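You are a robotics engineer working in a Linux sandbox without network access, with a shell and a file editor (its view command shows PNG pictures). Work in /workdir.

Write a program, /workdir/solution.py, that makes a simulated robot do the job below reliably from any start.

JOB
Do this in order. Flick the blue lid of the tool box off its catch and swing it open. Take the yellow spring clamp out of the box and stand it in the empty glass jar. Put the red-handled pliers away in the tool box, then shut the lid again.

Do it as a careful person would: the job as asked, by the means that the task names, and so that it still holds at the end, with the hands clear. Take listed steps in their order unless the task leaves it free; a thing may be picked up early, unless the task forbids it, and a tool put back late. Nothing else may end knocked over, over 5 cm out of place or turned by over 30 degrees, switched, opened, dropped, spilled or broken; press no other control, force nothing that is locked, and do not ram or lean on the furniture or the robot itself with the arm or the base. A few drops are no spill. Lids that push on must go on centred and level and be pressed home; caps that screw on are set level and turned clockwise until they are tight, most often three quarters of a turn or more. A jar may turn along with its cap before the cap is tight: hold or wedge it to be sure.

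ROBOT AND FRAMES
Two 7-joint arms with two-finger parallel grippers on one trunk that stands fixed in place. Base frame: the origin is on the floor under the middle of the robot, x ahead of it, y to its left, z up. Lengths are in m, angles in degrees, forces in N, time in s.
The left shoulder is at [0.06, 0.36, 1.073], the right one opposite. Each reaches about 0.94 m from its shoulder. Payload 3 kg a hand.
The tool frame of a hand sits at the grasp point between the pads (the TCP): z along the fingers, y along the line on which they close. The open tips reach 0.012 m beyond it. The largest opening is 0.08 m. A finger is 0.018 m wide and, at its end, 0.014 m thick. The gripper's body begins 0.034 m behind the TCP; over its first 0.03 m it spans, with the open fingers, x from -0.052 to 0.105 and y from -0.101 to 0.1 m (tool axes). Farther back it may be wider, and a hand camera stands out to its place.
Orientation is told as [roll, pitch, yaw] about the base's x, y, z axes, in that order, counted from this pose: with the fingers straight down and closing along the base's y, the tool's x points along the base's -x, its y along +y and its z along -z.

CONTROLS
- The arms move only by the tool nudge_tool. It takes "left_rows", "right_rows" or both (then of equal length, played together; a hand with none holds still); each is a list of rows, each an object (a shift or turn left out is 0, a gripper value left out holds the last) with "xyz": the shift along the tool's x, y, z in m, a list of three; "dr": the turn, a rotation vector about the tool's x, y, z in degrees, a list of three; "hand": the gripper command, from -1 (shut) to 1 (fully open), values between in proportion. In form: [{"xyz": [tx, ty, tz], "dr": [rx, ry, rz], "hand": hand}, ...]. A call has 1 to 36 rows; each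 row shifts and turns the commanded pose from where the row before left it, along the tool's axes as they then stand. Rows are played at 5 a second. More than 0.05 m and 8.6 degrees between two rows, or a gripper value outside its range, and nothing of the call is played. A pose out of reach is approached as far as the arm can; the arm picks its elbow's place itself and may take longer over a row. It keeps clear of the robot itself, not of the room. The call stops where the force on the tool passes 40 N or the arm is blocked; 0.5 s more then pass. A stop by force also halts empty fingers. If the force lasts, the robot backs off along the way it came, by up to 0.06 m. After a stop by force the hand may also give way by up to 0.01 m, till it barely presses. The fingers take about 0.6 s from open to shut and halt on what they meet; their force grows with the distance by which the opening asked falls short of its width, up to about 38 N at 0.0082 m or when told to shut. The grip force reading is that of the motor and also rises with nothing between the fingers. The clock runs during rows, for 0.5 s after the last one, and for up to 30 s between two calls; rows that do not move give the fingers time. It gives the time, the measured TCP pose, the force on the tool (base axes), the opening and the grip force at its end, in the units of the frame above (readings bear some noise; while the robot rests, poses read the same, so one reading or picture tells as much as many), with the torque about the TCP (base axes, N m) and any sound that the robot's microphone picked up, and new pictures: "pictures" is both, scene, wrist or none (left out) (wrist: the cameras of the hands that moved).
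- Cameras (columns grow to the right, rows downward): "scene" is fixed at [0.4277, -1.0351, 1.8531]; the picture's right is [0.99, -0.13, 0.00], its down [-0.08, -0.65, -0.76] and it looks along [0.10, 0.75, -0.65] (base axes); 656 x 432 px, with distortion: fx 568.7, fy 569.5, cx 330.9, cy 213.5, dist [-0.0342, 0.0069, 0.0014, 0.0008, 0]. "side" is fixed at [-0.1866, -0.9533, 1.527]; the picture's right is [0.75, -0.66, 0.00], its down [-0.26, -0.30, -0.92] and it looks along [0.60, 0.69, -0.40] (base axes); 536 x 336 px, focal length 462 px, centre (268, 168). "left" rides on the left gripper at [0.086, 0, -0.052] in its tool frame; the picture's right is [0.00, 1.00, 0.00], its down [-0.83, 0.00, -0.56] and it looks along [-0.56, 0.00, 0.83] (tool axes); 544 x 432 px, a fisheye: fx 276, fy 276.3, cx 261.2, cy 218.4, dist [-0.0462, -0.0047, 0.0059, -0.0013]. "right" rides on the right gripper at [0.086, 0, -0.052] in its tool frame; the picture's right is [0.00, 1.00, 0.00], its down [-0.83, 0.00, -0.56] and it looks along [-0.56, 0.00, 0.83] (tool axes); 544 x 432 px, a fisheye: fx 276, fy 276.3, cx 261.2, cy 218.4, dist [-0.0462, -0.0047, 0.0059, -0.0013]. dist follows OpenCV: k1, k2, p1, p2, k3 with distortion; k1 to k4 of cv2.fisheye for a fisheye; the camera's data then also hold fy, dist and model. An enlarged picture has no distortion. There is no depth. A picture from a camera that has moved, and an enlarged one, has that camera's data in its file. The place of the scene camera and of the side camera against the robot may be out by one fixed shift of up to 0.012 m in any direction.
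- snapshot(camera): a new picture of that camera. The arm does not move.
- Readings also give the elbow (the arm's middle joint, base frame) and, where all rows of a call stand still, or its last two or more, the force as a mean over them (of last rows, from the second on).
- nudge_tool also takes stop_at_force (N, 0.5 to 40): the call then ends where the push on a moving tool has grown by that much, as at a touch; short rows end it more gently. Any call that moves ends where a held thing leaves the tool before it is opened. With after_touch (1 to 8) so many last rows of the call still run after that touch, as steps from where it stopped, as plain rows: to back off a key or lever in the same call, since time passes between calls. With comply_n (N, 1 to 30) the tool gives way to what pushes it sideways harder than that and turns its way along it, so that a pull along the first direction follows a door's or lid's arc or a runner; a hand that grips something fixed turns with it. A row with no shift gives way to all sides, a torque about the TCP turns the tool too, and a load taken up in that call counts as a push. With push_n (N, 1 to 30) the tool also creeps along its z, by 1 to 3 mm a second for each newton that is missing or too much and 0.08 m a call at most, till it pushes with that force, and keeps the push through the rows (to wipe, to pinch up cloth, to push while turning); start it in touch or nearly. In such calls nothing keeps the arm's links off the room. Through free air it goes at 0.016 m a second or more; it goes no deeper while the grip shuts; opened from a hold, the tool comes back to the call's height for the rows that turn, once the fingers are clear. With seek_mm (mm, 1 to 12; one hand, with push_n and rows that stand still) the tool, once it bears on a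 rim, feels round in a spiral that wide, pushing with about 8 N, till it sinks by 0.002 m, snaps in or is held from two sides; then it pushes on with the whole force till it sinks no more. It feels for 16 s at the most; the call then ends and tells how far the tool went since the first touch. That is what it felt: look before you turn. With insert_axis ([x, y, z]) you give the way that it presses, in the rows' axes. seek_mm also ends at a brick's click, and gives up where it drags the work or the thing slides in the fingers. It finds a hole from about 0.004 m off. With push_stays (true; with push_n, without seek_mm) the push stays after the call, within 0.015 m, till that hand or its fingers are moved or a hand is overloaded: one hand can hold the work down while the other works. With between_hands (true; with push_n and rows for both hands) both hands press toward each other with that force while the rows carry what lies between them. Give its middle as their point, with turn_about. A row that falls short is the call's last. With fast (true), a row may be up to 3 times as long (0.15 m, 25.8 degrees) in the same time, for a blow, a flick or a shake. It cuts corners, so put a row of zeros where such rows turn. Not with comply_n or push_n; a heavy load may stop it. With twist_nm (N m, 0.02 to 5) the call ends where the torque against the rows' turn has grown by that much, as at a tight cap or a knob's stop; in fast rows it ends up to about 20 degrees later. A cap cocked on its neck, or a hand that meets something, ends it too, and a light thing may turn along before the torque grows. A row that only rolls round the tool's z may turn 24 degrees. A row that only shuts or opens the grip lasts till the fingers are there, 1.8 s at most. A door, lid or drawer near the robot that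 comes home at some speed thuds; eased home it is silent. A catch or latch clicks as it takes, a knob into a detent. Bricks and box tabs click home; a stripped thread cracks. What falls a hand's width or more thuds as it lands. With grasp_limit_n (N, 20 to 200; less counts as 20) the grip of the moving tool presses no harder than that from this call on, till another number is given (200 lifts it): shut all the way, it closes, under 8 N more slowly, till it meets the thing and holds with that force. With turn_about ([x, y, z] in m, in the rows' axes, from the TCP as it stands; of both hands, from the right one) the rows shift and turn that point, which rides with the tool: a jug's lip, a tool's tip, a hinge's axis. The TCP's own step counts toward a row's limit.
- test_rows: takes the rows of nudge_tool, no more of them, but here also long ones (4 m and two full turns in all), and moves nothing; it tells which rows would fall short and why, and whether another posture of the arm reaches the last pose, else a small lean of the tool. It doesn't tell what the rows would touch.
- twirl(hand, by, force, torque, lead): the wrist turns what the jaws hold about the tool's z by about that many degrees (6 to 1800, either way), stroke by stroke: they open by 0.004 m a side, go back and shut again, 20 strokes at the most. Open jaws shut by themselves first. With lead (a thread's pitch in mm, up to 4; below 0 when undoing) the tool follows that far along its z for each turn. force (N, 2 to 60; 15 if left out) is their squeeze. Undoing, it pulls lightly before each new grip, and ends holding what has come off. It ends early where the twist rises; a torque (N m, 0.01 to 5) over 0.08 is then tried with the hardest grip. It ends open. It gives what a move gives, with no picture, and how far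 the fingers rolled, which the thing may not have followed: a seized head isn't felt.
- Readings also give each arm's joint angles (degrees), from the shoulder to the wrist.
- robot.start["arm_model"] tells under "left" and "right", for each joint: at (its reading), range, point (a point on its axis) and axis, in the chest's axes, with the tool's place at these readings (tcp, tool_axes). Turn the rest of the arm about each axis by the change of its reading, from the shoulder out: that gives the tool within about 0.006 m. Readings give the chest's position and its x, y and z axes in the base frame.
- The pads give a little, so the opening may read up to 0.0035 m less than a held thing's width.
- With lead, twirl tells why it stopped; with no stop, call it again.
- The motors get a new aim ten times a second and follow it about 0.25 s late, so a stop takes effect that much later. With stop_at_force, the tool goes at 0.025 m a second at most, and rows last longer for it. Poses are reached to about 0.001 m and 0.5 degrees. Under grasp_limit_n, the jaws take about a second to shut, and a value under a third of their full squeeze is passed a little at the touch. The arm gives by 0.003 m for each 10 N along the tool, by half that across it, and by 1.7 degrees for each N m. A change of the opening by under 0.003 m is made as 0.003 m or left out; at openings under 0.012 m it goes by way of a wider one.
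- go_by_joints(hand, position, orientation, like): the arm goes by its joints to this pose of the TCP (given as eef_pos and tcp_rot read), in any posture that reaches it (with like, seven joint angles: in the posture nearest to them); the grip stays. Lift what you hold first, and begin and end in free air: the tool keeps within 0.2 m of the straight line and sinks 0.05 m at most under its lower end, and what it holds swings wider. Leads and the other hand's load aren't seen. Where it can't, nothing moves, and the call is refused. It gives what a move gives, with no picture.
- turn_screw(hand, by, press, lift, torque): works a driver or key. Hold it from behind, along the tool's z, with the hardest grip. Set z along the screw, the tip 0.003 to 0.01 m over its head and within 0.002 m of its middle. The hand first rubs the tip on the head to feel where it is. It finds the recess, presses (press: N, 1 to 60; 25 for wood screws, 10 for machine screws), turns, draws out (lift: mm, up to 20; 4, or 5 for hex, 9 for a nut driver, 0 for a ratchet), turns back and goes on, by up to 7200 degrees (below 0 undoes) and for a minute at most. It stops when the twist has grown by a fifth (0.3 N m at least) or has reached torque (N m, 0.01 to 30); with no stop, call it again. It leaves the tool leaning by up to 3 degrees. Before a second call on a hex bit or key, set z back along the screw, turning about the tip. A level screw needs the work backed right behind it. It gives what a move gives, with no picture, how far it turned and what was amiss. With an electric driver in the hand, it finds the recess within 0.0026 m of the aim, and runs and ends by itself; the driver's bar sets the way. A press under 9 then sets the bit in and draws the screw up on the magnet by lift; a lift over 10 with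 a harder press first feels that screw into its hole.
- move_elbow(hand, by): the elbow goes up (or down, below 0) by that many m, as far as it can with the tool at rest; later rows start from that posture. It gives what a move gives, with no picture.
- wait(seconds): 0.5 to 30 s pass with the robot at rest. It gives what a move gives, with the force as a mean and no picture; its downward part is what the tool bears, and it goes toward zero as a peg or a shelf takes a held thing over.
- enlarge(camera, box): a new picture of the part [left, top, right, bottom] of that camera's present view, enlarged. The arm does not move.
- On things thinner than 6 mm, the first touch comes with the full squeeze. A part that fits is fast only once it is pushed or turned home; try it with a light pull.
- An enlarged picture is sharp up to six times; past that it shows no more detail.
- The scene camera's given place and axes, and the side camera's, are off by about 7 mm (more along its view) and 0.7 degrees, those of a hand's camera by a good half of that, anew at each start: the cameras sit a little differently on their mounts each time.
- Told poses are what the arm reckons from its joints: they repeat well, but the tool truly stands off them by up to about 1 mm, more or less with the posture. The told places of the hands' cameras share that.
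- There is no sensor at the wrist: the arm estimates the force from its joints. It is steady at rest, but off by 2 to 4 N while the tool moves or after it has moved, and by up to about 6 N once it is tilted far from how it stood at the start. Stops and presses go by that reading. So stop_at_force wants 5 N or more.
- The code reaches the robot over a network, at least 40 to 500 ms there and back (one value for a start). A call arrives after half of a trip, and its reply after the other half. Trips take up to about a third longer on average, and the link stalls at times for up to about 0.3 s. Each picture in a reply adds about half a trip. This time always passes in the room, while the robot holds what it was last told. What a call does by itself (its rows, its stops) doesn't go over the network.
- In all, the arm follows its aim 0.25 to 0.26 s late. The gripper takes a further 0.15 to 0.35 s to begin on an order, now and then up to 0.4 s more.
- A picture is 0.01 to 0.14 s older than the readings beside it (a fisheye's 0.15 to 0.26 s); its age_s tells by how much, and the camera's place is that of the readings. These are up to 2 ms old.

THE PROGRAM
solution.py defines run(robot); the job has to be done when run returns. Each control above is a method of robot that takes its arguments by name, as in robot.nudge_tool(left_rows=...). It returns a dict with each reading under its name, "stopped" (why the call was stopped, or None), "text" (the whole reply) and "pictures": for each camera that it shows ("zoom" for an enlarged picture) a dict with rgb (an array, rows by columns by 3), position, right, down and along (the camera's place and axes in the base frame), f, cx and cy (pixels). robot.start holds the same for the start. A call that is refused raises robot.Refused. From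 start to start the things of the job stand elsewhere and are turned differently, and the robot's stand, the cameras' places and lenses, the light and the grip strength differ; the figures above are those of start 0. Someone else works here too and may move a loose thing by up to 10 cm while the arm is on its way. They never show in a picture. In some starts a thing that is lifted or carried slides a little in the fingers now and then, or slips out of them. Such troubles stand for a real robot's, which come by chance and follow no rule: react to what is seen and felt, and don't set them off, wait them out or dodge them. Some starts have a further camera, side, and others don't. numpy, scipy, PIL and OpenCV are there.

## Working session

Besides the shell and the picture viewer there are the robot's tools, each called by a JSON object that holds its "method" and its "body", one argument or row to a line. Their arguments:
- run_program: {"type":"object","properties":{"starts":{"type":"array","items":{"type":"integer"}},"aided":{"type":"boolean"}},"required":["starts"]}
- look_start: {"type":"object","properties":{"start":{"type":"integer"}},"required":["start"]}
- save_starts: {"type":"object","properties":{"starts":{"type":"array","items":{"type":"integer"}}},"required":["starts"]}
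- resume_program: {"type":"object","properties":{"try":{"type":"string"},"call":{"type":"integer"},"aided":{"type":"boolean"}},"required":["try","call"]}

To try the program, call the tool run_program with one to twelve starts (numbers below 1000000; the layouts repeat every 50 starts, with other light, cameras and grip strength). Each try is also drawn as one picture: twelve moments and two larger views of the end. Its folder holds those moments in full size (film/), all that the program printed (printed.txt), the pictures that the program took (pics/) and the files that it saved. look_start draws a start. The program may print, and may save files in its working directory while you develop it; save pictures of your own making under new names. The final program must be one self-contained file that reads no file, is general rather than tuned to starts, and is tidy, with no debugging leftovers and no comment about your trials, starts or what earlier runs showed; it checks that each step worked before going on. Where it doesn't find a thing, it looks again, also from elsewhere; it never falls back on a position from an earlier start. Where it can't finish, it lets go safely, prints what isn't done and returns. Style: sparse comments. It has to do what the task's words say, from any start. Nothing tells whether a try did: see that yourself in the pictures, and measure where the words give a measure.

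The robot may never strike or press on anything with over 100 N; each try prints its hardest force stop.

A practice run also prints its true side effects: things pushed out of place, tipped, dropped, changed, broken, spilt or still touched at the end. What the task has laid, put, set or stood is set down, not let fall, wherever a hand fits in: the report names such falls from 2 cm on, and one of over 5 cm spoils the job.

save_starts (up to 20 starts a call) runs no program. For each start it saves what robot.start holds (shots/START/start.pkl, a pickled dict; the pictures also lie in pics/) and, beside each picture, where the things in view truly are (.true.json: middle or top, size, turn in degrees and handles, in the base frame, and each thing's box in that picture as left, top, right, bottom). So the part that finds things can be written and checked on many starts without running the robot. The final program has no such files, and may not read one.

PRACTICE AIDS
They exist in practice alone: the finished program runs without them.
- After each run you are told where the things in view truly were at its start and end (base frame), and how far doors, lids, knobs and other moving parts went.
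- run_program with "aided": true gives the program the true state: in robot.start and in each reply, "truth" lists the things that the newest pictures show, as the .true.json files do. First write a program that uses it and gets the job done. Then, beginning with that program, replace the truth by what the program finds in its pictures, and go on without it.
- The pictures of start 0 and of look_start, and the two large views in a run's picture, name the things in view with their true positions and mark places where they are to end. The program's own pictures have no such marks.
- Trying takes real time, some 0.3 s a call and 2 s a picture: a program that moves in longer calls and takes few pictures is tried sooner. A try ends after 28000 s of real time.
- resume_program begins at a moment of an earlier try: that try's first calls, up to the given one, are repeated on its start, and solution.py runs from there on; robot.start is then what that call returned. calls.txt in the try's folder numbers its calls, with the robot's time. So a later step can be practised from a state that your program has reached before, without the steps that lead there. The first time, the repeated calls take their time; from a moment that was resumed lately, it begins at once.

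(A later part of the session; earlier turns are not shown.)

```bash
cd /workdir && cat src/30_arm.py src/40_hand.py src/50_plan.py
```

```text
# ---------------------------------------------------------------- arms

class Arm:
    """Kinematics of one arm, for many postures at a time, and balls that cover it."""

    def __init__(self, start, hand):
        model = start["arm_model"][hand]
        chest, origin = np.array(start["chest axes"], float).T, np.array(start["chest position"], float)
        self.zero = np.array(model["at"], float)
        self.low, self.high = np.array(model["range"], float).T
        self.points = np.array(model["point"]) @ chest.T + origin
        self.axes = unit(np.array(model["axis"]) @ chest.T)
        self.tcp = chest @ model["tcp"] + origin
        self.tool = chest @ np.array(model["tool_axes"]).T
        self.cross = np.cross(np.eye(3), self.axes[:, None])
        self.cover()

    def cover(self):
        shoulder, elbow, wrist = self.points[[1, 3, 5]]
        upper = self.axes[2] * np.sign(self.axes[2] @ (elbow - shoulder))
        fore = self.axes[4] * np.sign(self.axes[4] @ (wrist - elbow))
        finger = self.tool[:, 2]
        hub = self.tcp + finger * ((wrist - self.tcp) @ finger)
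        bulge = unit(np.cross(hub - wrist, finger))
        balls = [(3, shoulder + 0.25 * upper, 0.068)]
        balls += [(4, elbow + d * self.axes[3], 0.064) for d in (-0.055, 0, 0.055)]
        balls += [(5, wrist - d * fore + b * bulge, r) for d, b, r in (
            (0.29, 0, 0.064), (0.22, 0.005, 0.06), (0.16, 0.05, 0.05), (0.11, 0.085, 0.036),
            (0.06, 0.09, 0.038), (0, 0.08, 0.054), (0, 0.03, 0.055))]
        balls += [(6, wrist, 0.055)] + [(6, hub + d * finger, 0.052) for d in (-0.045, 0.01, 0.065)]
        self.link = np.array([b[0] for b in balls])
        self.centres = np.array([b[1] for b in balls])
        self.radii = np.array([b[2] for b in balls])

    def links(self, q):
        angle = np.radians(np.atleast_2d(q) - self.zero)[..., None, None]
        own = np.eye(3) + np.sin(angle) * self.cross + (1 - np.cos(angle)) * (self.cross @ self.cross)
        shift = self.points - np.einsum("nkij,kj->nki", own, self.points)
        turns, shifts = [np.tile(np.eye(3), (len(own), 1, 1))], [np.zeros((len(own), 3))]
        for k in range(7):
            shifts.append(shifts[-1] + np.einsum("nij,nj->ni", turns[-1], shift[:, k]))
            turns.append(turns[-1] @ own[:, k])
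        return np.stack(turns, 1), np.stack(shifts, 1)

    def forward(self, q):
        """TCP places, tool axes and Jacobians (turns weighted as 0.25 m a radian)."""
        turns, shifts = self.links(q)
        tcp = turns[:, 7] @ self.tcp + shifts[:, 7]
        points = np.einsum("nkij,kj->nki", turns[:, :7], self.points) + shifts[:, :7]
        axes = np.einsum("nkij,kj->nki", turns[:, :7], self.axes)
        jacobian = np.concatenate([np.cross(axes, tcp[:, None] - points), 0.25 * axes], -1)
        return tcp, turns[:, 7] @ self.tool, jacobian.transpose(0, 2, 1)

    def balls(self, q):
        turns, shifts = self.links(q)
        return (turns[:, self.link] @ self.centres[..., None])[..., 0] + shifts[:, self.link]

    def solve(self, position, axes, q, rounds):
        """Postures near q that reach the poses, and which of them got there."""
        q = np.atleast_2d(q).astype(float)
        for left in range(rounds, -1, -1):
            tcp, tool, jacobian = self.forward(q)
            turn = Rotation.from_matrix(axes @ tool.transpose(0, 2, 1)).as_rotvec()
            error = np.concatenate([position - tcp, 0.25 * turn], -1)
            size = np.linalg.norm(error, axis=1)
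            if not left or size.max() < 1e-4:
                return q, size < 5e-4
            square = jacobian @ jacobian.transpose(0, 2, 1) + 1e-4 * np.eye(6)
            step = np.degrees(np.einsum("nik,ni->nk", jacobian, np.linalg.solve(square, error[..., None])[..., 0]))
            step *= np.minimum(1, 20 / np.maximum(np.abs(step).max(1, keepdims=True), 1e-9))
            q = np.clip(q + step, self.low, self.high)

    def track(self, positions, axes, q):
        """Follows rows of poses (one row for each posture); gives the postures and which rows were kept to."""
        postures, kept = [], np.ones(len(q), bool)
        for k in range(positions.shape[1]):
            moved, there = self.solve(positions[:, k], axes[:, k], q, 5)
            kept &= there & (np.abs(moved - q).max(1) < 35)
            q = moved
            postures.append(q)
        return np.stack(postures, 1), kept

    def strain(self, q):
        """Grows near the joints' limits and near singular postures."""
        margin = np.minimum(q - self.low, self.high - q)
        weakest = np.linalg.svd(self.forward(q)[2], compute_uv=False)[:, -1]
        return (np.clip(1 - margin / 18, 0, 1) ** 2).sum(1) * 4 + np.clip(1 - weakest / 0.06, 0, 1) ** 2 * 4


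class Hand:
    """One arm of the robot with its gripper and camera."""

    BODY = np.array([[0, y, z, 0.031] for y in span(0.072, 0.036) for z in (-0.064, -0.1)]
                    + [[-0.034, y, -0.075, 0.02] for y in span(0.035, 0.035)]
                    + [[0.093, 0, -0.062, 0.018], [0.058, 0, -0.08, 0.012]])

    def __init__(self, robot, readings, side):
        self.robot, self.readings, self.side = robot, readings, side
        self.arm = Arm(readings, side)
        self.aim = self.pose()
        self.held = self.seat = None
        self.parked = False
        self.shut_lid_angle = 0.0
        self.mount, _ = find_mount(readings["pictures"][side], self.opening())

    def read(self, name):
        return np.array(self.readings[f"{self.side}_{name}"], float)

    def pose(self):
        return self.read("eef_pos"), rot("xyz", self.read("tcp_rot")) @ FINGERS_DOWN

    def joints(self):
        return self.read("joint angles")

    def opening(self):
        return float(self.read("opening"))

    def grips_something(self):
        return self.opening() > 0.012 and self.read("finger_force") > 3

    def heard(self, sound):
        return sound in self.readings["text"]

    def fingers(self, opening):
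        """Balls that cover the fingers and what they hold."""
        balls = [[0, side * (opening / 2 + y), z, radius] for side in (-1, 1)
                 for y, z, radius in ((0.007, 0.002, 0.01), (0.017, -0.022, 0.012))]
        if self.held:
            balls += [[*(self.seat[0] + self.seat[1] @ ball[:3]), ball[3]] for ball in self.held.balls]
        return np.array(balls)

    def view(self, picture):
        view = View(picture, self.mount)
        view.mask_gripper(self.pose(), self.opening())
        return view

    def look(self):
        reply = self.robot.snapshot(camera=self.side)
        return self.view(reply["pictures"][self.side])

    def note(self, reply):
        self.readings.update(reply)
        if reply["stopped"]:
            self.aim = self.pose()
        return reply["stopped"]

    def play(self, rows, **options):
        return self.note(self.robot.nudge_tool(**{f"{self.side}_rows": rows}, **options))

    def follow(self, poses, step=0.03, turn=7.0, **options):
        """Moves through the poses; gives why the arm stopped short, or None."""
        while poses:
            way = fill_in([self.aim, *poses], step, turn)
            part = way[:36]
            rows = [{"xyz": (before.T @ (end - start)).tolist(), "dr": turn_between(before, after).tolist()}
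                    for (start, before), (end, after) in itertools.pairwise([self.aim, *part])]
            self.aim = part[-1]
            stopped = self.play(rows, **options)
            # A springy thing that gives in the fingers can be reported as lost.
            if stopped and not ("left the tool" in stopped and self.grips_something()):
                return stopped
            poses = way[np.argmin([apart(pose, self.aim) for pose in part]) + 1 if stopped else 36:]
        return None

    def check(self, stopped):
        if self.held and not self.grips_something():
            lost, self.held = self.held, None
            raise Trouble(f"the {lost.name} slipped out of the fingers")
        if stopped:
            raise Trouble(f"the {self.side} arm {stopped}")

    def move(self, *poses, step=0.03, turn=7.0):
        """Moves through free air and makes sure of the last pose."""
        for _ in range(3):
            self.check(self.follow(poses, step, turn))
            if apart(self.pose(), poses[-1]) < 0.0035:
                return
            self.aim, poses = self.pose(), poses[-1:]
        if apart(self.pose(), poses[-1]) > 0.01:
            raise Trouble(f"the {self.side} arm fell short of its aim")

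    def feel(self, pose, force):
        """Goes toward the pose till it meets something; gives the distance that is left."""
        self.follow([pose], step=0.005, stop_at_force=force)
        return np.linalg.norm(self.pose()[0] - pose[0])

    @contextmanager
    def leaving_by(self, *poses):
        """Makes sure that the hand comes out of a tight place, whatever happens in it."""
        try:
            yield
        except Trouble:
            self.follow(poses, step=0.015)
            raise
        self.move(*poses, step=0.015)

    def grip(self, *openings):
        rows = [{"hand": opening / 0.04 - 1} for opening in openings]
        if self.play(rows + rows[-1:]):
            self.play(rows[-1:] * 2)
        return self.opening()

    def set_opening(self, opening):
        if abs(self.opening() - opening) > 0.002:
            self.grip(opening)

    def release(self, opening):
        self.held = None
        self.grip(*np.linspace(self.opening(), min(opening, FULL_OPENING), 5)[1:])

    def go_by_joints(self, q, pose=None):
        self.aim = pose or tuple(part[0] for part in self.arm.forward(q)[:2])
        angles = Rotation.from_matrix(self.aim[1] @ FINGERS_DOWN).as_euler("xyz", degrees=True)
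        try:
            reply = self.robot.go_by_joints(hand=self.side, position=self.aim[0].tolist(),
                                            orientation=angles.tolist(), like=q.tolist())
        except self.robot.Refused as refusal:
            self.aim = self.pose()
            raise Trouble(str(refusal)) from None
        self.check(self.note(reply))


# ---------------------------------------------------------------- keeping clear
# Blocks are x from, x to, y from, y to, z from, z to. The furniture is told from the box's place.

ROBOT = [[-0.2, 0.17, -0.5, 0.5, 0, 0.74], [-0.2, -0.07, -0.06, 0.06, 0, 2],
         [-0.01, 0.13, 0.29, 0.43, 0, 1.12], [-0.01, 0.13, -0.43, -0.29, 0, 1.12]]
COUNTER = [[-0.2, 0.45, -1.3, 0.8, 0.6, TABLE_Z]]
FURNITURE = [[0.45, 1, -2, 2, 0, 2], [-2, 1, 0.8, 1, 0, 2], [0.285, 0.45, -0.7, 0.8, 1.26, 1.45],
             [-2, -0.69, 0.5, 0.8, 0, 2], [-0.7, -0.075, 0.555, 0.8, 1.03, 1.6], [-0.44, -0.36, 0.52, 0.56, 1.2, 1.4],
             [0.155, 0.42, -0.085, 0.265, 0.82, 1.06], [0.1, 0.42, -0.63, -0.135, 0.82, 0.905],
             [0.08, 0.12, 0.43, 0.72, 0.82, 0.88], [0.2, 0.35, 0.38, 0.78, 0.82, 0.96],
             [0, 0.4, -1.2, -0.85, 0.82, 1.25]]
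BOX_WALLS = [[-0.102, -0.094, -0.197, 0.197, TABLE_Z, BOX_RIM], [0.094, 0.11, -0.197, 0.197, TABLE_Z, BOX_RIM],
             [-0.102, 0.11, 0.189, 0.197, TABLE_Z, BOX_RIM], [-0.102, 0.11, -0.197, -0.189, TABLE_Z, BOX_RIM]]
LID = [[-0.22, 0, -0.198, 0.198, 0, 0.06], [-0.125, -0.085, -0.08, 0.08, 0.06, 0.09]]
JAR = [[-0.042, 0.042, -0.042, 0.042, TABLE_Z, JAR_RIM]]
JAR_UNSEEN = [[-0.19, 0.1, -0.72, -0.22, TABLE_Z, JAR_RIM]]
CLAMP_IN_JAR = [[-0.04, 0.04, -0.04, 0.04, JAR_RIM, 1.0]]


@dataclass
class Way:
    """A row of tool poses that would do a step; cost says how little it is liked."""
    poses: list
    cost: float = 0.0
    note: object = None


class Planner:
    """Picks hands, postures and routes that keep the arms clear of the room and of each other."""

    def __init__(self, hands):
        self.hands = hands
        self.things = {}
        self.random = np.random.default_rng(0)
        self.put("robot", ROBOT, (np.zeros(3), np.eye(3)))

    def put(self, name, blocks, pose):
        self.things[name] = (np.array(blocks, float).reshape(-1, 3, 2), pose)

    def distances(self, points, names):
        nearest = np.full(points.shape[:-1], 1.0, np.float32)
        for name in names:
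            blocks, (origin, axes) = self.things[name]
            inside = ((points - origin) @ axes).astype(np.float32)
            for block in blocks.astype(np.float32):
                beyond = np.maximum(np.maximum(block[:, 0] - inside, inside - block[:, 1]), 0)
                nearest = np.minimum(nearest, np.sqrt(np.einsum("...i,...i", beyond, beyond)))
        return nearest

    def from_other_arm(self, hand, points):
        other = next(h for h in self.hands if h is not hand)
        position, axes = other.pose()
        parts = np.vstack([other.BODY, other.fingers(other.opening())])
        centres = np.vstack([other.arm.balls(other.joints())[0], position + parts[:, :3] @ axes.T])
        radii = np.concatenate([other.arm.radii, parts[:, 3]]) + 0.02
        return (cdist(points.reshape(-1, 3), centres) - radii).min(1).reshape(points.shape[:-1])

    def clearance(self, hand, points, radii, skip):
        nearest = self.distances(points, set(self.things) - set(skip))
        if "other arm" not in skip:
            nearest = np.minimum(nearest, self.from_other_arm(hand, points))
        return (nearest - radii).min(-1)

    def arm_clearance(self, hand, q, skip=()):
        balls = hand.arm.balls(q.reshape(-1, 7))
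        return self.clearance(hand, balls, hand.arm.radii + 0.004, skip).reshape(q.shape[:-1])

    def tool_clearance(self, hand, positions, axes, opening, touch=(), skip=()):
        """The fingers and their load may touch some things; others are skipped altogether."""
        result = np.inf
        for parts, left_out in ((hand.BODY, skip), (hand.fingers(opening), (*touch, *skip))):
            points = positions[..., None, :] + parts[:, :3] @ np.swapaxes(axes, -1, -2)
            result = np.minimum(result, self.clearance(hand, points, parts[:, 3], left_out))
        return result

    def rank(self, ways, hands, opening=None, touch=(), skip=(), margin=0.0):
        """The ways that can be done, best first, each with a hand and a first posture for it."""
        positions, axes = stacked([way.poses[:1] + fill_in(way.poses, 0.05, 15) for way in ways])
        options = []
        for hand in hands:
            room = self.tool_clearance(hand, positions, axes, hand.opening() if opening is None else opening,
                                       (*touch, "counter"), skip).min(1)
            cost = np.array([way.cost for way in ways]) + crowding(room - margin)
            liked = np.argsort(cost)[:min(60, np.isfinite(cost).sum())]
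            if not len(liked):
                continue
            arm, now = hand.arm, hand.joints()
            direct, kept = arm.track(*stacked([fill_in([hand.aim, ways[k].poses[0]], 0.05, 15) for k in liked]),
                                     np.tile(now, (len(liked), 1)))
            which = np.concatenate([liked[kept], np.resize(liked, 900)])
            seeds = np.vstack([direct[kept, -1], self.random.uniform(arm.low + 15, arm.high - 15, (900, 7))])
            detour = (np.arange(len(which)) >= kept.sum()) * (3.0 if hand.held else 1.5) + hand.parked
            first, there = arm.solve(positions[which, 0], axes[which, 0], seeds, 30)
            if not there.any():
                continue
            which, first, detour = which[there], first[there], detour[there]
            q, kept = arm.track(positions[which], axes[which], first)
            total = (cost[which] + detour + 0.012 * np.abs(first - now).max(1) + np.where(kept, 0, np.inf)
                     + arm.strain(q.reshape(-1, 7)).reshape(len(q), -1).max(1)
                     + 2 * crowding(self.arm_clearance(hand, q, skip).min(1)))
            options += [(total[k], ways[which[k]], hand, first[k]) for k in np.flatnonzero(np.isfinite(total))]
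        if not options:
            raise OutOfReach("no arm can get there without touching something")
        return [option[1:] for option in sorted(options, key=lambda option: option[0])]

    def best_hand(self, ways, skip=(), **options):
        return self.rank(ways, self.hands, skip=(*skip, "other arm"), **options)[0][1]

    def bring(self, hand, ways, **options):
        """Brings the hand to the start of the best way that it has a route to."""
        tried = []
        for way, _, posture in self.rank(ways, [hand], **options):
            if len(tried) < 8 and all(np.abs(posture - other).max() > 30 for other in tried):
                if self.travel(hand, way.poses[0], posture):
                    return way
                tried.append(posture)
        raise Trouble(f"no clear route for the {hand.side} arm")

    def route_clearance(self, hand, q):
        positions, axes, _ = hand.arm.forward(q.reshape(-1, 7))
        tool = self.tool_clearance(hand, positions, axes, hand.opening()).reshape(q.shape[:-1])
        return np.minimum(tool, self.arm_clearance(hand, q)), positions.reshape(*q.shape[:-1], 3)

    def travel(self, hand, pose, goal):
        """Moves the hand to the pose, with its arm in about the goal posture; False if no route is clear."""
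        now = hand.joints()
        ends, _ = self.route_clearance(hand, np.array([now, goal]))
        q, kept = hand.arm.track(*stacked([fill_in([hand.aim, pose], 0.02, 7)]), now[None])
        if kept[0] and np.abs(q[0, -1] - goal).max() < 15:
            if self.route_clearance(hand, q[0])[0].min() > min(0.02, ends.min() - 0.004):
                hand.move(pose, step=0.025 if hand.held else 0.04)
                return True
        share = np.linspace(0, 1, 41)
        needed = np.minimum(0.03, np.minimum(ends[0] + 0.2 * share, ends[1] + 0.2 * (1 - share)) - 0.004)
        for vias, spread in ((1, 15), (1, 40), (2, 30), (2, 55), (3, 45), (3, 70)):
            nodes = np.tile(np.linspace(now, goal, vias + 2), (250, 1, 1))
            nodes[1:, 1:-1] += self.random.normal(0, spread, (249, vias, 7)) * self.random.random((249, 1, 1))
            nodes[:, 1:-1] = np.clip(nodes[:, 1:-1], hand.arm.low + 5, hand.arm.high - 5)
            weights = np.clip(1 - np.abs(share[:, None] * (vias + 1) - np.arange(vias + 2)), 0, 1)
            room, positions = self.route_clearance(hand, weights @ nodes)
            length = np.linalg.norm(np.diff(positions, axis=1), axis=2).sum(1)
            cost = length + 0.003 * np.abs(np.diff(nodes, axis=1)).max(2).sum(1) + 0.1 * crowding(room[:, 3:-3].min(1))
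            if hand.held:
                cost += 10 * self.distances(positions * [1, 1, 0] + TABLE_Z * UP, ("counter",)).max(1)
            cost = np.where((room > needed).all(1), cost, np.inf)
            if np.isfinite(cost.min()):
                stops = [start + (end - start) * part for start, end in itertools.pairwise(nodes[cost.argmin()])
                         for part in np.linspace(0, 1, int(np.abs(end - start).max() / 40) + 2)[1:]]
                for stop in stops[:-1]:
                    hand.go_by_joints(stop)
                hand.go_by_joints(goal, pose)
                return True
        return False


def stacked(rows):
    """Rows of poses as arrays of one length."""
    longest = max(map(len, rows))
    rows = [row + row[-1:] * (longest - len(row)) for row in rows]
    return np.array([[pose[0] for pose in row] for row in rows]), np.array([[pose[1] for pose in row] for row in rows])


def crowding(clearance):
    return np.where(clearance > 0, 0.03 / (np.abs(clearance) + 0.004), np.inf)
```

```bash
cd /workdir && sed -n 1,300p src/60_job.py
```

```text
# ---------------------------------------------------------------- the job

FACING = np.array([[0.0, 0.0, 1.0], [0.0, -1.0, 0.0], [1.0, 0.0, 0.0]])
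FLIPPED = np.diag([1.0, -1.0, -1.0])
AJAR, HALF_OPEN = 2.2, 60.0
LID_ROOM = -0.014
AT_LID = {"touch": ("box",), "skip": ("lid",)}
# The hand's pitch with the lid shut and with it open, and how little each pair is liked.
PITCHES = {(shut, wide): abs(shut) / 10 + abs(wide - 47) / 25 for shut in (0, -15, -28) for wide in (16, 31, 47, 63)}
# Lifted by its handles, the clamp sags to about this angle.
CLAMP_SAG = 25.0
# Places along the counter to look down from; 0 is over the box.
STATIONS = (-0.38, -0.52, -0.26, 0.0, 0.38, 0.26, 0.5)


def hand_pose(thing, seat):
    """The hand's pose that brings a thing, seated so in it, to the pose given."""
    axes = thing[1] @ seat[1].T
    return thing[0] - axes @ seat[0], axes


def spots_on(where, xs, ys):
    return place(where, lattice(np.arange(*xs, 0.004), np.arange(*ys, 0.004), [0]))[:, :2]


class Job:
    def __init__(self, robot):
        self.robot = robot
        readings = dict(robot.start)
        self.hands = [Hand(robot, readings, side) for side in HANDS]
        self.planner = Planner(self.hands)
        self.room = self.box = self.home = self.jar = None
        self.lid = 0.0
        self.clamp_taken = self.pliers_laid = False
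        self.look_first = {CLAMP: 0.0, PLIERS: 0.38}

    # -- moving about

    def holder(self):
        return next((hand for hand in self.hands if hand.held), None)

    def reach(self, ways, hand=None, **options):
        """Brings a hand to the start of the best of the ways, with the other arm out of the way."""
        hand = hand or self.holder() or self.planner.best_hand(ways, **options)
        for other in self.hands:
            if other is not hand:
                self.park(other)
        hand.parked = False
        way = self.planner.bring(hand, ways, **options)
        if "opening" in options:
            hand.set_opening(options["opening"])
        return hand, way

    def park(self, hand):
        if hand.parked:
            return
        side = 1 if hand.side == "left" else -1
        ways = [Way([(spot, rot("z", yaw) @ FINGERS_DOWN)], -8 * np.linalg.norm(spot[:2] - self.box[:2]))
                for spot in lattice([0.34, 0.42, 0.5], side * np.array([0.2, 0.3, 0.4]), [1.2, 1.33])
                for yaw in (-45, 0, 45)]
        self.planner.bring(hand, ways)
        hand.parked = True

    # -- looking

    def note_room(self, where):
        self.room = np.array(where)
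        for name, blocks in (("counter", COUNTER), ("furniture", FURNITURE)):
            self.planner.put(name, blocks, pose_at(where, np.zeros(3), np.eye(3)))

    def note_box(self, where, lid):
        self.box, self.lid = np.array(where), lid
        self.planner.put("box", BOX_WALLS, pose_at(where, np.zeros(3), np.eye(3)))
        self.planner.put("lid", LID, pose_at(where, HINGE, rot("y", lid)))

    def note_jar(self, spot, blocks=JAR):
        self.jar = spot
        self.planner.put("jar", blocks, pose_at([*spot, self.room[2]], np.zeros(3), np.eye(3)))

    def counter_spots(self):
        spots = spots_on(self.room, (-0.19, 0.14), (-0.76, 0.76))
        return spots[(np.abs(local(self.box, at_height(spots, 0))[:, :2]) > [0.108, 0.2]).any(1)]

    def see_box(self, hand, *looks):
        """Takes the box's place from a new picture; each look is a set of edges with a lid angle."""
        view = hand.look()
        for (edges, lid), reach in itertools.product(looks, (0.028, 0.11)):
            where, angle, agree = fit_box(view, self.box, lid, edges, reach)
            if agree > 0.35:
                self.note_box(where, angle)
                return view
        raise Trouble("the tool box does not look as it should")

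    def see_jar(self, view):
        spots = self.counter_spots()
        spots = spots[self.planner.distances(at_height(spots, 0.85), ("box", "furniture")) > 0.03]
        if self.jar is not None:
            spots = spots[np.linalg.norm(spots - self.jar, axis=1) < 0.16]
        spot, match = find_jar(view, spots, 0.004)
        return spot if match > 0.05 else None

    def see_tool(self, view, tool, floor):
        spots = spots_on(self.box, (-0.095, 0.095), (-0.19, 0.19)) if floor == BOX_FLOOR else self.counter_spots()
        where, match = find_lying(view, tool, floor, spots)
        if match < 0.5:
            return None
        self.look_first[tool] = local(self.room, [*where[:2], 0])[1]
        return where

    def see_held(self, hand):
        view = hand.look()
        seat, match = find_held(view, hand.held, hand.pose(), hand.seat)
        if match < 0.35:
            name = hand.held.name
            self.lay_on_counter(hand)
            raise Trouble(f"the {name} sat askew in the fingers")
        hand.seat = seat
        return view

    def look_into_box(self, hand=None):
        ways = [Way([pose_at(self.box, [-0.005, 0, z], rot("y", -lean) @ FINGERS_DOWN)], lean / 20 + 10 * abs(z - 1.06))
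                for z in (1.04, 1.06, 1.09) for lean in (0, 15)]
        hand, _ = self.reach(ways, hand)
        return self.see_box(hand, (FROM_ABOVE, WIDE_OPEN))

    def look_at_counter(self, y):
        """A picture from above this station along the counter, or None if no hand gets there."""
        ways = [Way([pose_at(self.room, [x, y, 1.12], rot("z", yaw) @ rot("y", -lean) @ FINGERS_DOWN)],
                    abs(yaw) / 60 + lean / 30) for x in (-0.12, -0.06) for yaw in span(90, 45) for lean in (0, 20, 40)]
        try:
            return self.reach(ways)[0].look()
        except OutOfReach:
            return None

    def locate_jar(self):
        self.jar = None
        self.planner.put("jar", JAR_UNSEEN, pose_at(self.room, np.zeros(3), np.eye(3)))
        for view in filter(None, map(self.look_at_counter, filter(None, STATIONS))):
            spot = self.see_jar(view)
            if spot is not None:
                return self.note_jar(spot)
        raise Trouble("the jar cannot be found")

    def locate(self, tool, hand=None):
        """Where the tool lies, and on which floor."""
        first = self.look_first[tool] if abs(self.look_first[tool]) > 0.2 else 0.0
        for y in sorted(STATIONS, key=lambda station: abs(station - first)):
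            view = self.look_at_counter(y) if y else self.look_into_box(hand)
            for floor in (TABLE_Z,) if y else (BOX_FLOOR, TABLE_Z):
                where = view and self.see_tool(view, tool, floor)
                if where is not None:
                    return where, floor
        raise Trouble(f"the {tool.name} cannot be found")

    def survey(self):
        for turn in (0, 35, -70, 35):
            for hand in self.hands if turn else ():
                hand.move((hand.aim[0], rot("z", turn) @ hand.aim[1]))
            views = [hand.look() for hand in self.hands]
            where, match = find_shut_box(views)
            if match > 0.3:
                break
        else:
            raise Trouble("the tool box is not in sight")
        self.note_room(where)
        self.note_box(where, 0.0)
        spot = self.see_jar(views[0])
        self.locate_jar() if spot is None else self.note_jar(spot)

    # -- the lid

    def facing(self, x, z, pitch=0.0):
        return pose_at(self.box, [x, 0, z], rot("y", pitch) @ FACING)

    def front_pose(self):
        return self.facing(-0.19, 0.965)

    def flick_poses(self):
        return [self.facing(-0.135, 0.885), self.facing(-0.114, 0.885), self.facing(-0.112, 0.975)]

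    def tab_pose(self, angle, pitches, off=0.0, where=None):
        """The pose that pinches the tab by its ends with the lid at this angle, or stands so far off it."""
        axes = rot("y", pitches[0] + (pitches[1] - pitches[0]) * angle / WIDE_OPEN) @ FACING
        point = on_lid(TAB - [off, 0, 0], angle) - axes @ [-0.0055, 0, 0.008]
        return pose_at(self.box if where is None else where, point, axes)

    def over_lid_pose(self, pitches):
        return shifted(self.tab_pose(WIDE_OPEN, pitches, 0.025), rot("z", self.box[2]) @ [-0.055, 0, 0])

    def swing_poses(self, start, end, pitches, low_place, high_place):
        """The tab's arc; the box is slid from one place to the other while the lid is low."""
        return [self.tab_pose(angle, pitches, where=low_place + (high_place - low_place) * np.clip((angle - 3) / 9, 0, 1))
                for angle in np.linspace(start, end, 36)]

    def roomy_place(self):
        """Where the box has to stand for its lid to open without meeting what is behind it."""
        pull = min(0.0, LID_ROOM - local(self.room, [*self.box[:2], 0])[0])
        return np.append(place(self.box, [pull, 0, 0])[:2], self.box[2])

    def home_place(self):
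        return self.box + np.append(np.clip(self.home[:2] - self.box[:2], -0.03, 0.03), 0)

    def opening_poses(self, pitches):
        return self.swing_poses(AJAR, WIDE_OPEN - 1, pitches, self.box, self.roomy_place())

    def closing_poses(self, pitches):
        return self.swing_poses(self.lid, 3, pitches, self.home_place(), self.box)

    def see_front(self, hand):
        self.see_box(hand, (FROM_FRONT, 1.0), (FROM_ABOVE, WIDE_OPEN))

    def latched(self, hand):
        return self.lid < hand.shut_lid_angle + AJAR / 2

    def face_box(self, to_open=False):
        """Looks at the catch from in front; if to open it, from a posture that will do for flick and swing."""
        for _ in range(3):
            before, flick = self.box, [self.front_pose(), *self.flick_poses()]
            if to_open:
                ways = [Way(flick + self.opening_poses(pitches), cost) for pitches, cost in PITCHES.items()] + [Way(flick, 8.0)]
            else:
                ways = [Way(flick[:1])] + [Way([self.facing(-0.165, 0.955, pitch)], 1.0) for pitch in (0, -15, -28)]
            hand, _ = self.reach(ways, opening=0.0, **AT_LID)
            self.see_front(hand)
            if np.linalg.norm(self.box[:2] - before[:2]) < 0.03:
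                break
        return hand

    def flick(self, hand, stroke):
        before, under, above = self.flick_poses()
        hand.move(before, step=0.02)
        hand.move(under, step=0.005)
        with hand.leaving_by(self.facing(-0.146, 0.93), self.front_pose()):
            rise = under[1].T @ (above[0] - under[0])
            count = round(np.linalg.norm(rise) / stroke)
            hand.aim = above
            hand.play([{"xyz": (rise / count).tolist()}] * count, fast=True)
            hand.follow([self.facing(-0.1145, 0.958), self.facing(-0.116, 0.93)], step=0.005, stop_at_force=15)
        self.see_front(hand)

    @contextmanager
    def pinching_tab(self, hand, angle, pitches):
        hand.move(self.tab_pose(angle, pitches, 0.025))
        try:
            hand.feel(self.tab_pose(angle, pitches), 10)
            if not 0.066 < hand.grip(0.0) < 0.074:
                raise Trouble("the fingers missed the lid's tab")
            yield
        finally:
            hand.grip(FULL_OPENING)
            hand.follow([shifted(hand.aim, 0.025 * unit(hand.aim[0] - place(self.box, HINGE)))], step=0.01)

    def raise_lid(self):
        ways = [Way([self.tab_pose(AJAR, pitches, 0.045), *self.opening_poses(pitches), self.over_lid_pose(pitches)], cost, pitches)
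                for pitches, cost in PITCHES.items()]
        hand, way = self.reach(ways, opening=FULL_OPENING, **AT_LID)
        self.see_box(hand, (FROM_FRONT, AJAR))
        with self.pinching_tab(hand, AJAR, way.note):
            hand.check(hand.follow(self.opening_poses(way.note), step=0.02))
            self.note_box(self.roomy_place(), WIDE_OPEN)
        hand.move(self.over_lid_pose(way.note))
        self.see_box(hand, (OVER_OPEN_LID, WIDE_OPEN))

    def open_lid(self):
        self.note_box(self.box, 0.0)
        hand = self.face_box(to_open=True)
        if self.home is None:
            self.home = self.box
            self.lid = hand.shut_lid_angle = np.clip(self.lid, -0.6, 0.6)
            if np.linalg.norm(self.box[:2] - self.room[:2]) < 0.03:
                self.note_room(self.box)
        for stroke in (0.045, 0.09, 0.09):
            if self.latched(hand):
                self.flick(hand, stroke)
        if self.latched(hand):
            raise Trouble("the lid stays on its catch")
        if self.lid < HALF_OPEN:
            self.raise_lid()

    def lower_lid(self):
        ways = [Way([self.over_lid_pose(pitches), *self.closing_poses(pitches)], cost, pitches) for pitches, cost in PITCHES.items()]
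        hand, way = self.reach(ways, opening=FULL_OPENING, **AT_LID)
        self.see_box(hand, (OVER_OPEN_LID, WIDE_OPEN))
        with self.pinching_tab(hand, self.lid, way.note):
            hand.check(hand.follow(self.closing_poses(way.note), step=0.02))
            self.note_box(self.home_place(), AJAR)
            for angle in (1.5, 0.5, -0.5, -1.3, -2.1):
                if hand.heard("click") or hand.follow([self.tab_pose(angle, way.note)], step=0.002):
                    break
            hand.follow([self.tab_pose(0.5, way.note)], step=0.002)

    def press_lid(self):
        ways = [Way([self.facing(-0.07, z, pitch) for z in (1.06, 0.99)], (90 - pitch) / 30) for pitch in (45, 60, 75, 90)]
        hand, way = self.reach(ways, opening=0.0, touch=("lid",))
        with hand.leaving_by(way.poses[0]):
            hand.follow(way.poses[1:], step=0.003, stop_at_force=35)

    def shut_lid(self):
        try:
            self.lower_lid() if self.lid > HALF_OPEN else self.press_lid()
```

```bash
cd /workdir && sed -n 300,570p src/60_job.py; cat dev/clampdata.py dev/heldcheck.py dev/hooks.py
```

```text
            self.lower_lid() if self.lid > HALF_OPEN else self.press_lid()
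        finally:
            self.note_box(self.box, AJAR)
            hand = self.face_box()
        if not self.latched(hand):
            raise Trouble("the lid has not latched")

    # -- taking and leaving things

    def grasp_ways(self, tool, where, floor):
        sides, skews = ((0,), (0,)) if tool is CLAMP else ((0, 180), (0, -10, 10))
        slants = [*itertools.product(skews, span(20, 5)), *itertools.product((0,), (-44, -36, -28, 28, 36, 44))]
        ways = []
        for side, (skew, lean), more in itertools.product(sides, slants, (0, 15)):
            flat = rot("z", where[2] + skew)
            axes, raised = (flat @ rot("y", a) @ rot("z", side) @ FLIPPED for a in (lean, lean + np.copysign(more, lean)))
            lowest = 0.012 * np.cos(np.radians(lean)) + 0.009 * abs(np.sin(np.radians(lean)))
            grasp = np.array([*where[:2], floor + max(lowest + 0.002, tool.thickness / 2 + 0.0045)]), axes
            hanging = flat @ rot("y", CLAMP_SAG if tool is CLAMP else 0)
            seat = axes.T @ UP * (floor + tool.thickness / 2 - grasp[0][2]), axes.T @ hanging
            # The clamp's handles flare: the fingers come down where it is narrower and slide back.
            landing = shifted(grasp, flat[:, 0] * (0.007 if tool is CLAMP else 0.0))
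            ways.append(Way([backed((grasp[0], raised), 0.14), shifted(grasp, 0.05 * UP), landing, grasp],
                            (abs(lean) + abs(skew) + more / 3) / 6 + (side != sides[-1]), seat))
        return ways

    def hook_ways(self, where):
        """Ways to draw a tool toward free room, with the fingers set in line between its handles."""
        free = place(self.room, [-0.06, 0.38 * np.sign(local(self.room, [*where[:2], 0])[1]), 0])
        away = np.sign(local(where, free)[1])
        ways = []
        for lean, side in itertools.product((0, 12, 24), (90, -90)):
            axes = rot("x", -away * lean) @ rot("z", side) @ FLIPPED
            start, end = (pose_at(where, [-0.045, away * y, TABLE_Z + 0.016], axes) for y in (0, 0.09))
            ways.append(Way([backed(start, 0.16), backed(start, 0.11), start, end, backed(end, 0.14)], lean / 8))
        return ways

    def hover(self, tool, where, floor, ways_to, hand, opening):
        """Comes down over the tool in two stages, following it if it has been moved."""
        for _ in range(4):
            chosen, way = self.reach(ways_to(where), hand, opening=opening)
            for stage in (0, 1):
                if stage:
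                    chosen.move(way.poses[1])
                before, where = where, self.see_tool(chosen.look(), tool, floor)
                if where is None or np.linalg.norm(where[:2] - before[:2]) > 0.008 or abs(wrap(where[2] - before[2])) > 5:
                    break
                way.poses = [pose_at(where, local(before, p), rot("z", -before[2]) @ axes) for p, axes in way.poses]
            else:
                return chosen, way
            chosen.move(way.poses[0])
            if where is None:
                raise Trouble(f"the {tool.name} went out of sight")
        raise Trouble(f"the {tool.name} would not stay put")

    def take(self, tool, where, floor, hand):
        hand, way = self.hover(tool, where, floor, lambda seen: self.grasp_ways(tool, seen, floor), hand, FULL_OPENING)
        top, low, landing, grasp = way.poses
        with hand.leaving_by(low, top):
            hand.move(shifted(landing, 0.028 * UP), step=0.015)
            if hand.feel(landing, 12) > 0.005:
                raise Trouble(f"the fingers landed on the {tool.name}")
            if tool is CLAMP:
                hand.follow([grasp], step=0.003)
            hand.grip(*tool.closing)
            if not hand.grips_something() or abs(hand.opening() - tool.width) > 0.007:
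                hand.grip(FULL_OPENING)
                raise Trouble(f"the fingers missed the {tool.name}")
            hand.held, hand.seat = tool, way.note
        self.see_held(hand)
        return hand

    def draw_aside(self, tool, where):
        hand, way = self.hover(tool, where, TABLE_Z, self.hook_ways, None, 0.02)
        start, end = way.poses[2:4]
        hand.move(backed(start, 0.025), step=0.015)
        if hand.feel(start, 10) < 0.005:
            hand.follow([end], step=0.005, stop_at_force=15)
        hand.move(backed(hand.aim, 0.14))

    def pick_up(self, tool, hand=None):
        """Finds the tool and takes it, first making room round it if need be; None if it is stuck in the box."""
        for _ in range(4):
            where, floor = self.locate(tool, hand)
            if tool is PLIERS and floor == BOX_FLOOR and self.pliers_laid:
                return None
            try:
                return self.take(tool, where, floor, hand)
            except OutOfReach:
                if floor == BOX_FLOOR:
                    return None
                self.draw_aside(tool, where)
        raise Trouble(f"no hand fits round the {tool.name}")

    def lay_down(self, hand, way):
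        top, down = way.poses
        with hand.leaving_by(top):
            left = hand.feel(shifted(down, -0.003 * UP), 9)
            hand.check(None)
            if left > 0.02:
                raise Trouble(f"the {hand.held.name} met something on the way down")
            hand.release(hand.opening() + 0.016)

    def lay_on_counter(self, hand):
        ways = []
        for x, y, yaw in lattice([-0.08, -0.04], [-0.46, -0.36, 0.36, 0.42], np.arange(0, 360, 30)):
            where = np.array([*place(self.room, [x, y, 0])[:2], self.room[2] + yaw])
            down = hand_pose(pose_at(where, (TABLE_Z + hand.held.thickness / 2) * UP, np.eye(3)), hand.seat)
            by_jar = self.jar is not None and np.linalg.norm(self.jar - where[:2]) < 0.17
            by_pliers = hand.held is CLAMP and y > 0
            ways.append(Way([shifted(down, 0.14 * UP), down], 20 * (by_jar or by_pliers) + 4 * (y < 0), y))
        way = self.reach(ways, hand)[1]
        self.look_first[hand.held] = way.note
        self.lay_down(hand, way)

    # -- the clamp

    def over_jar(self, seat, heading, tip_z):
        axes = rot("z", heading) @ STANDING
        return hand_pose((np.array([*self.jar, tip_z]) - axes @ CLAMP_TIP, axes), seat)

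    def jar_ways(self, seat):
        ways = []
        for heading, side in itertools.product(self.room[2] + span(120, 15), (-1, 1)):
            watch = pose_at([*self.jar, heading], [-0.02, 0.075 * side, 1.1], rot("y", -25) @ FINGERS_DOWN)
            down = [self.over_jar(seat, heading, z) for z in (JAR_RIM + 0.02, JAR_FLOOR + 0.008)]
            ways.append(Way([watch, *down, shifted(down[1], rot("z", heading) @ [-0.05, 0, 0])], 0, heading))
        return ways

    def clamp_stands(self):
        ways = [Way([pose_at([*self.jar, heading], [-0.07, 0, 1.03], rot("y", -55) @ FINGERS_DOWN)])
                for heading in self.room[2] + span(60, 15)]
        return standing_match(self.reach(ways)[0].look(), self.jar) > 0.2

    def take_clamp(self):
        hand = self.planner.best_hand(self.jar_ways((np.zeros(3), rot("y", -CLAMP_SAG) @ FLIPPED)), skip=("jar",))
        if self.pick_up(CLAMP, hand) is None:
            raise Trouble("no hand fits round the clamp")
        self.clamp_taken = True
        hand.move(shifted(hand.aim, (1.08 - hand.aim[0][2]) * UP), step=0.02)
        return hand

    def aim_at_jar(self, hand):
        """Hangs the clamp just over the jar's mouth; gives the hand's heading."""
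        for _ in range(6):
            heading = self.reach(self.jar_ways(hand.seat), hand, skip=("jar",))[1].note
            before, spot = self.jar, self.see_jar(self.see_held(hand))
            if spot is None:
                self.locate_jar()
                continue
            self.note_jar(spot)
            if np.linalg.norm(spot - before) > 0.02:
                continue
            for height in (0.025, 0.006):
                hand.move(self.over_jar(hand.seat, heading, JAR_RIM + height), step=0.02, turn=5)
                view = self.see_held(hand)
            spot, match = find_jar(view, self.jar + lattice(span(0.016, 0.002), span(0.016, 0.002)), 0.002)
            if match > 0.025 and np.linalg.norm(spot - self.jar) < 0.008:
                return heading
            hand.move(shifted(hand.aim, 0.04 * UP))
        raise Trouble("the jar would not stay put")

    def stand_clamp(self, hand, heading):
        above, through, deep = (self.over_jar(hand.seat, heading, z) for z in (JAR_RIM + 0.02, 0.86, JAR_FLOOR + 0.012))
        left = hand.feel(through, 8)
        hand.check(None)
        if left > 0.008:
            hand.move(above, step=0.01)
            raise Trouble("the clamp does not go into the jar")
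        # Its handles are wider than the mouth: squeezed, and taken higher a second time, they let it down to the floor.
        hand.grip(0.0)
        hand.feel(deep, 8)
        hand.release(FULL_OPENING)
        with hand.leaving_by(shifted(deep, rot("z", heading) @ [-0.055, 0, 0.014])):
            hand.follow([shifted(deep, 0.018 * UP)], step=0.006)
            hand.grip(0.0)
            hand.feel(shifted(deep, 0.002 * UP), 7)
            hand.release(FULL_OPENING)
        self.note_jar(self.jar, JAR + CLAMP_IN_JAR)
        with hand.leaving_by(shifted(hand.aim, 0.12 * UP)):
            if standing_match(hand.look(), self.jar) < 0.2:
                raise Trouble("the clamp does not stand in the jar")

    def move_clamp(self):
        if self.jar is None:
            self.locate_jar()
        hand = self.holder()
        if hand is None and self.clamp_taken and self.clamp_stands():
            return self.note_jar(self.jar, JAR + CLAMP_IN_JAR)
        hand = hand or self.take_clamp()
        self.stand_clamp(hand, self.aim_at_jar(hand))

    # -- the pliers

    def stowing_ways(self, seat):
        """The hand fits the box only when turned well across it."""
        ways = []
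        for turn, half, x in itertools.product((-50, -42, -34, 34, 42, 50), (0, 180), span(0.028, 0.004)):
            down = hand_pose(pose_at(self.box, [x, 0, BOX_FLOOR + PLIERS.thickness / 2], rot("z", turn + half)), seat)
            ways.append(Way([shifted(down, 0.19 * UP), down]))
        return ways

    def aim_at_box(self, hand):
        """Brings the pliers over their place in the box; None if the hand won't fit as they sit in it."""
        self.look_into_box(hand)
        for _ in range(3):
            try:
                way = self.reach(self.stowing_ways(hand.seat), hand, margin=0.005)[1]
            except OutOfReach:
                break
            before = hand.seat
            self.see_held(hand)
            if apart(before, hand.seat) < 0.016:
                return way
        return None

    def stow_pliers(self):
        for _ in range(3):
            hand = self.holder() or self.pick_up(PLIERS)
            if hand is None:
                return
            way = self.aim_at_box(hand)
            if way is None:
                self.lay_on_counter(hand)
                continue
            self.lay_down(hand, way)
            self.pliers_laid = True
            if self.see_tool(hand.look(), PLIERS, BOX_FLOOR) is not None:
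                return
        raise Trouble("the pliers cannot be brought into the box")

    # -- ending

    def let_go(self):
        hand = self.holder()
        with suppress(Trouble):
            if hand:
                self.lay_on_counter(hand)
        if hand and hand.held:
            hand.feel(shifted(hand.aim, (TABLE_Z + 0.012 - hand.aim[0][2]) * UP), 8)
            hand.release(FULL_OPENING)
            hand.follow([backed(hand.aim, 0.12)], step=0.015, stop_at_force=15)

    def stand_clear(self):
        for hand in self.hands if self.box is not None else ():
            with suppress(Trouble):
                self.park(hand)


def attempt(name, step):
    for _ in range(6):
        try:
            step()
            return True
        except Trouble as trouble:
            print(f"Trying to {name}: {trouble}.")
    return False


def run(robot):
    job = Job(robot)
    steps = [("find the tool box and the jar", job.survey), ("open the lid", job.open_lid),
             ("stand the clamp in the jar", job.move_clamp), ("put the pliers in the box", job.stow_pliers),
             ("shut the lid", job.shut_lid)]
    while steps and attempt(*steps[0]):
        steps.pop(0)
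    job.let_go()
    job.stand_clear()
    print("Not done: " + ", ".join(name for name, _ in steps) + "." if steps else "Done.")
exec(open('/workdir/dev/logs.py').read())
def held_data(runs):
    out=[]
    for run in runs:
        V,C=load_log(run)
        for e in C:
            if e[0]!='find_held' or e[2][0]!='clamp': continue
            v=V[e[1]]; t=v.truth.get('spring clamp')
            if not t or e[3][1]<0.3: continue
            p,A=v.pose
            # the clamp's y is the hand's -y; its pitch about it from the true tilt
            best=min(np.arange(-30,90,0.1),key=lambda a:abs(np.degrees(np.arccos(np.clip((A@rot('y',-a)@FLIPPED)[2,2],-1,1)))-t['tilt'])+0.002*abs(a-25))
            S=rot('y',-best)@FLIPPED
            c=A.T@(np.array(t['centre'])-p); o=c-S@[0.0303,0,0]; o[1]=0
            out.append(dict(run=run,tag=e[1],view=v,seat=(o,S),pitch=best,guess=e[2][2],found=e[3][0]))
    return out
exec(open('/workdir/dev/logs.py').read())
for run in sys.argv[1:]:
    V,C=load_log(run)
    for e in C:
        if e[0]!='find_held' or e[2][0]!='clamp': continue
        v=V[e[1]]; t=v.truth.get('spring clamp')
        if not t: continue
        seat=find_held(v,CLAMP,v.pose,e[2][2])[0]
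        p,A=v.pose; o=p+A@seat[0]; X=A@seat[1]
        tilt=np.degrees(np.arctan2(-X[2,0],X[2,2]))
        c=X.T@(np.array(t['centre'])-o); h=X.T@(np.array(t['handles'][0])-o)
        tip=o+X@CLAMP_TIP
        j=v.truth.get('preserving jar'); d=''
        if j and tip[2]<0.97: d=(X.T@(np.array([*j['centre'][:2],tip[2]])-tip)*1000).round(1)
        print(run,e[1],'tilt true',t['tilt'],'est %.1f'%tilt,'centre',(c*1000).round(1),'handle',(h*1000).round(1),'jar-tip',d,'op',v.opening)


# ================= DEV HOOKS
import pickle, time, traceback
np.set_printoptions(precision=4, suppress=True, linewidth=220)
_log = []
_out = print
_tracefile = open("trace.txt", "w")
def print(*a):
    if str(a[0]).startswith(("Trying", "Not done", "Done")): _out(f"[{_state.get('calls')}]", *a)
    _out(" ".join(map(str, a)).replace("np.float64", "").replace("np.float32", "").replace("array", ""), file=_tracefile, flush=True)
_state = {"n": 0, "last": None, "robot": None}
_NAMES = ("tool box", "tool box lid", "preserving jar", "pliers", "spring clamp")
def _truth(r):
    return {t["name"]: t for t in r.get("truth") or [] if t["name"] in _NAMES and "centre" in t}
_seen = {}
def _brief(T):
    out = []
    for k, v in T.items():
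        line = f"{k.split()[-1]}: {v['centre']} " + " ".join(f"{a[:4]}={v[a]}" for a in ("yaw", "tilt", "now", "foot_top_z") if a in v)
        if _seen.get(k) != line: out.append(line)
        _seen[k] = line
    return "; ".join(out)
class _Spy:
    def __init__(s, robot):
        s._r = robot; s.start = robot.start; s.Refused = robot.Refused; s.calls = 0
    def __getattr__(s, name):
        f = getattr(s._r, name)
        def g(**k):
            r = f(**k); s.calls += 1; _state['calls'] = s.calls
            h = k.get("hand") or k.get("camera") or ("left" if "left_rows" in k else "right")
            _state["last"] = r
            if name in ("snapshot", "enlarge"):
                print(f"[{s.calls}] look {h}", _brief(_truth(r)))
            else:
                extra = [l for l in r["text"].split("\n") if not l.startswith(("left", "right", "chest", "clock"))]
                print(f"[{s.calls}] {name[:5]} {h} t={r['clock']}", r[h + "_eef_pos"], r[h + "_tcp_rot"], "F", r[h + "_ft_force"], "op", r[h + "_opening"], r[h + "_finger_force"], "q", [round(x) for x in r[h + "_joint angles"]], *extra)
            return r
        return g
def _wrap_finder(name):
    f = globals()[name]
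    def g(view, *a):
        out = f(view, *a)
        if not isinstance(view, list) and hasattr(view, "tag"):
            _log.append((name, view.tag, [x.name if isinstance(x, Tool) else x for x in a], out))
        print("   >", name, getattr(view, "tag", ""), [x.name for x in a if isinstance(x, Tool)], out if name != "find_held" else (out[0][0], Rotation.from_matrix(out[0][1] @ FLIPPED).as_euler("YZX", degrees=True), out[1]))
        return out
    globals()[name] = g
for _n in ("find_shut_box", "fit_box", "find_jar", "find_lying", "find_held", "standing_match"):
    _wrap_finder(_n)
_look = Hand.look
def _look2(self):
    v = _look(self); _state["n"] += 1; v.tag = _state["n"]
    r = _state["last"]; p = dict(r["pictures"][self.side]); p["rgb"] = cv2.imencode(".png", p["rgb"])[1]
    _log.append(("view", v.tag, dict(picture=p, mount=self.mount, pose=self.pose(), opening=self.opening(), truth=_truth(r), side=self.side)))
    return v
Hand.look = _look2
def _trace(cls, name):
    f = getattr(cls, name)
    def g(self, *a, **k):
        t = time.process_time()
        if cls is Job: print("==", name)
        out = f(self, *a, **k)
        if name == "travel": print("   travel", a[0].side, a[2].round(), out)
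        return out
    setattr(cls, name, g)
_trace(Planner, "travel")
for _n in dir(Job):
    if _n in ("open_lid", "flick", "raise_lid", "lower_lid", "press_lid", "shut_lid", "take_clamp", "move_clamp", "aim_at_jar", "stand_clamp", "clamp_stands", "stow_pliers", "aim_at_box", "draw_aside", "hover", "locate", "locate_jar", "lay_on_counter", "lay_down", "survey", "let_go"):
        _trace(Job, _n)
_run = run
def run(robot):
    try:
        _run(_Spy(robot))
    except Exception:
        _out(traceback.format_exc().strip().split("\n")[-1]); print(traceback.format_exc())
    finally:
        pickle.dump(_log, open("log.pkl", "wb"))
```

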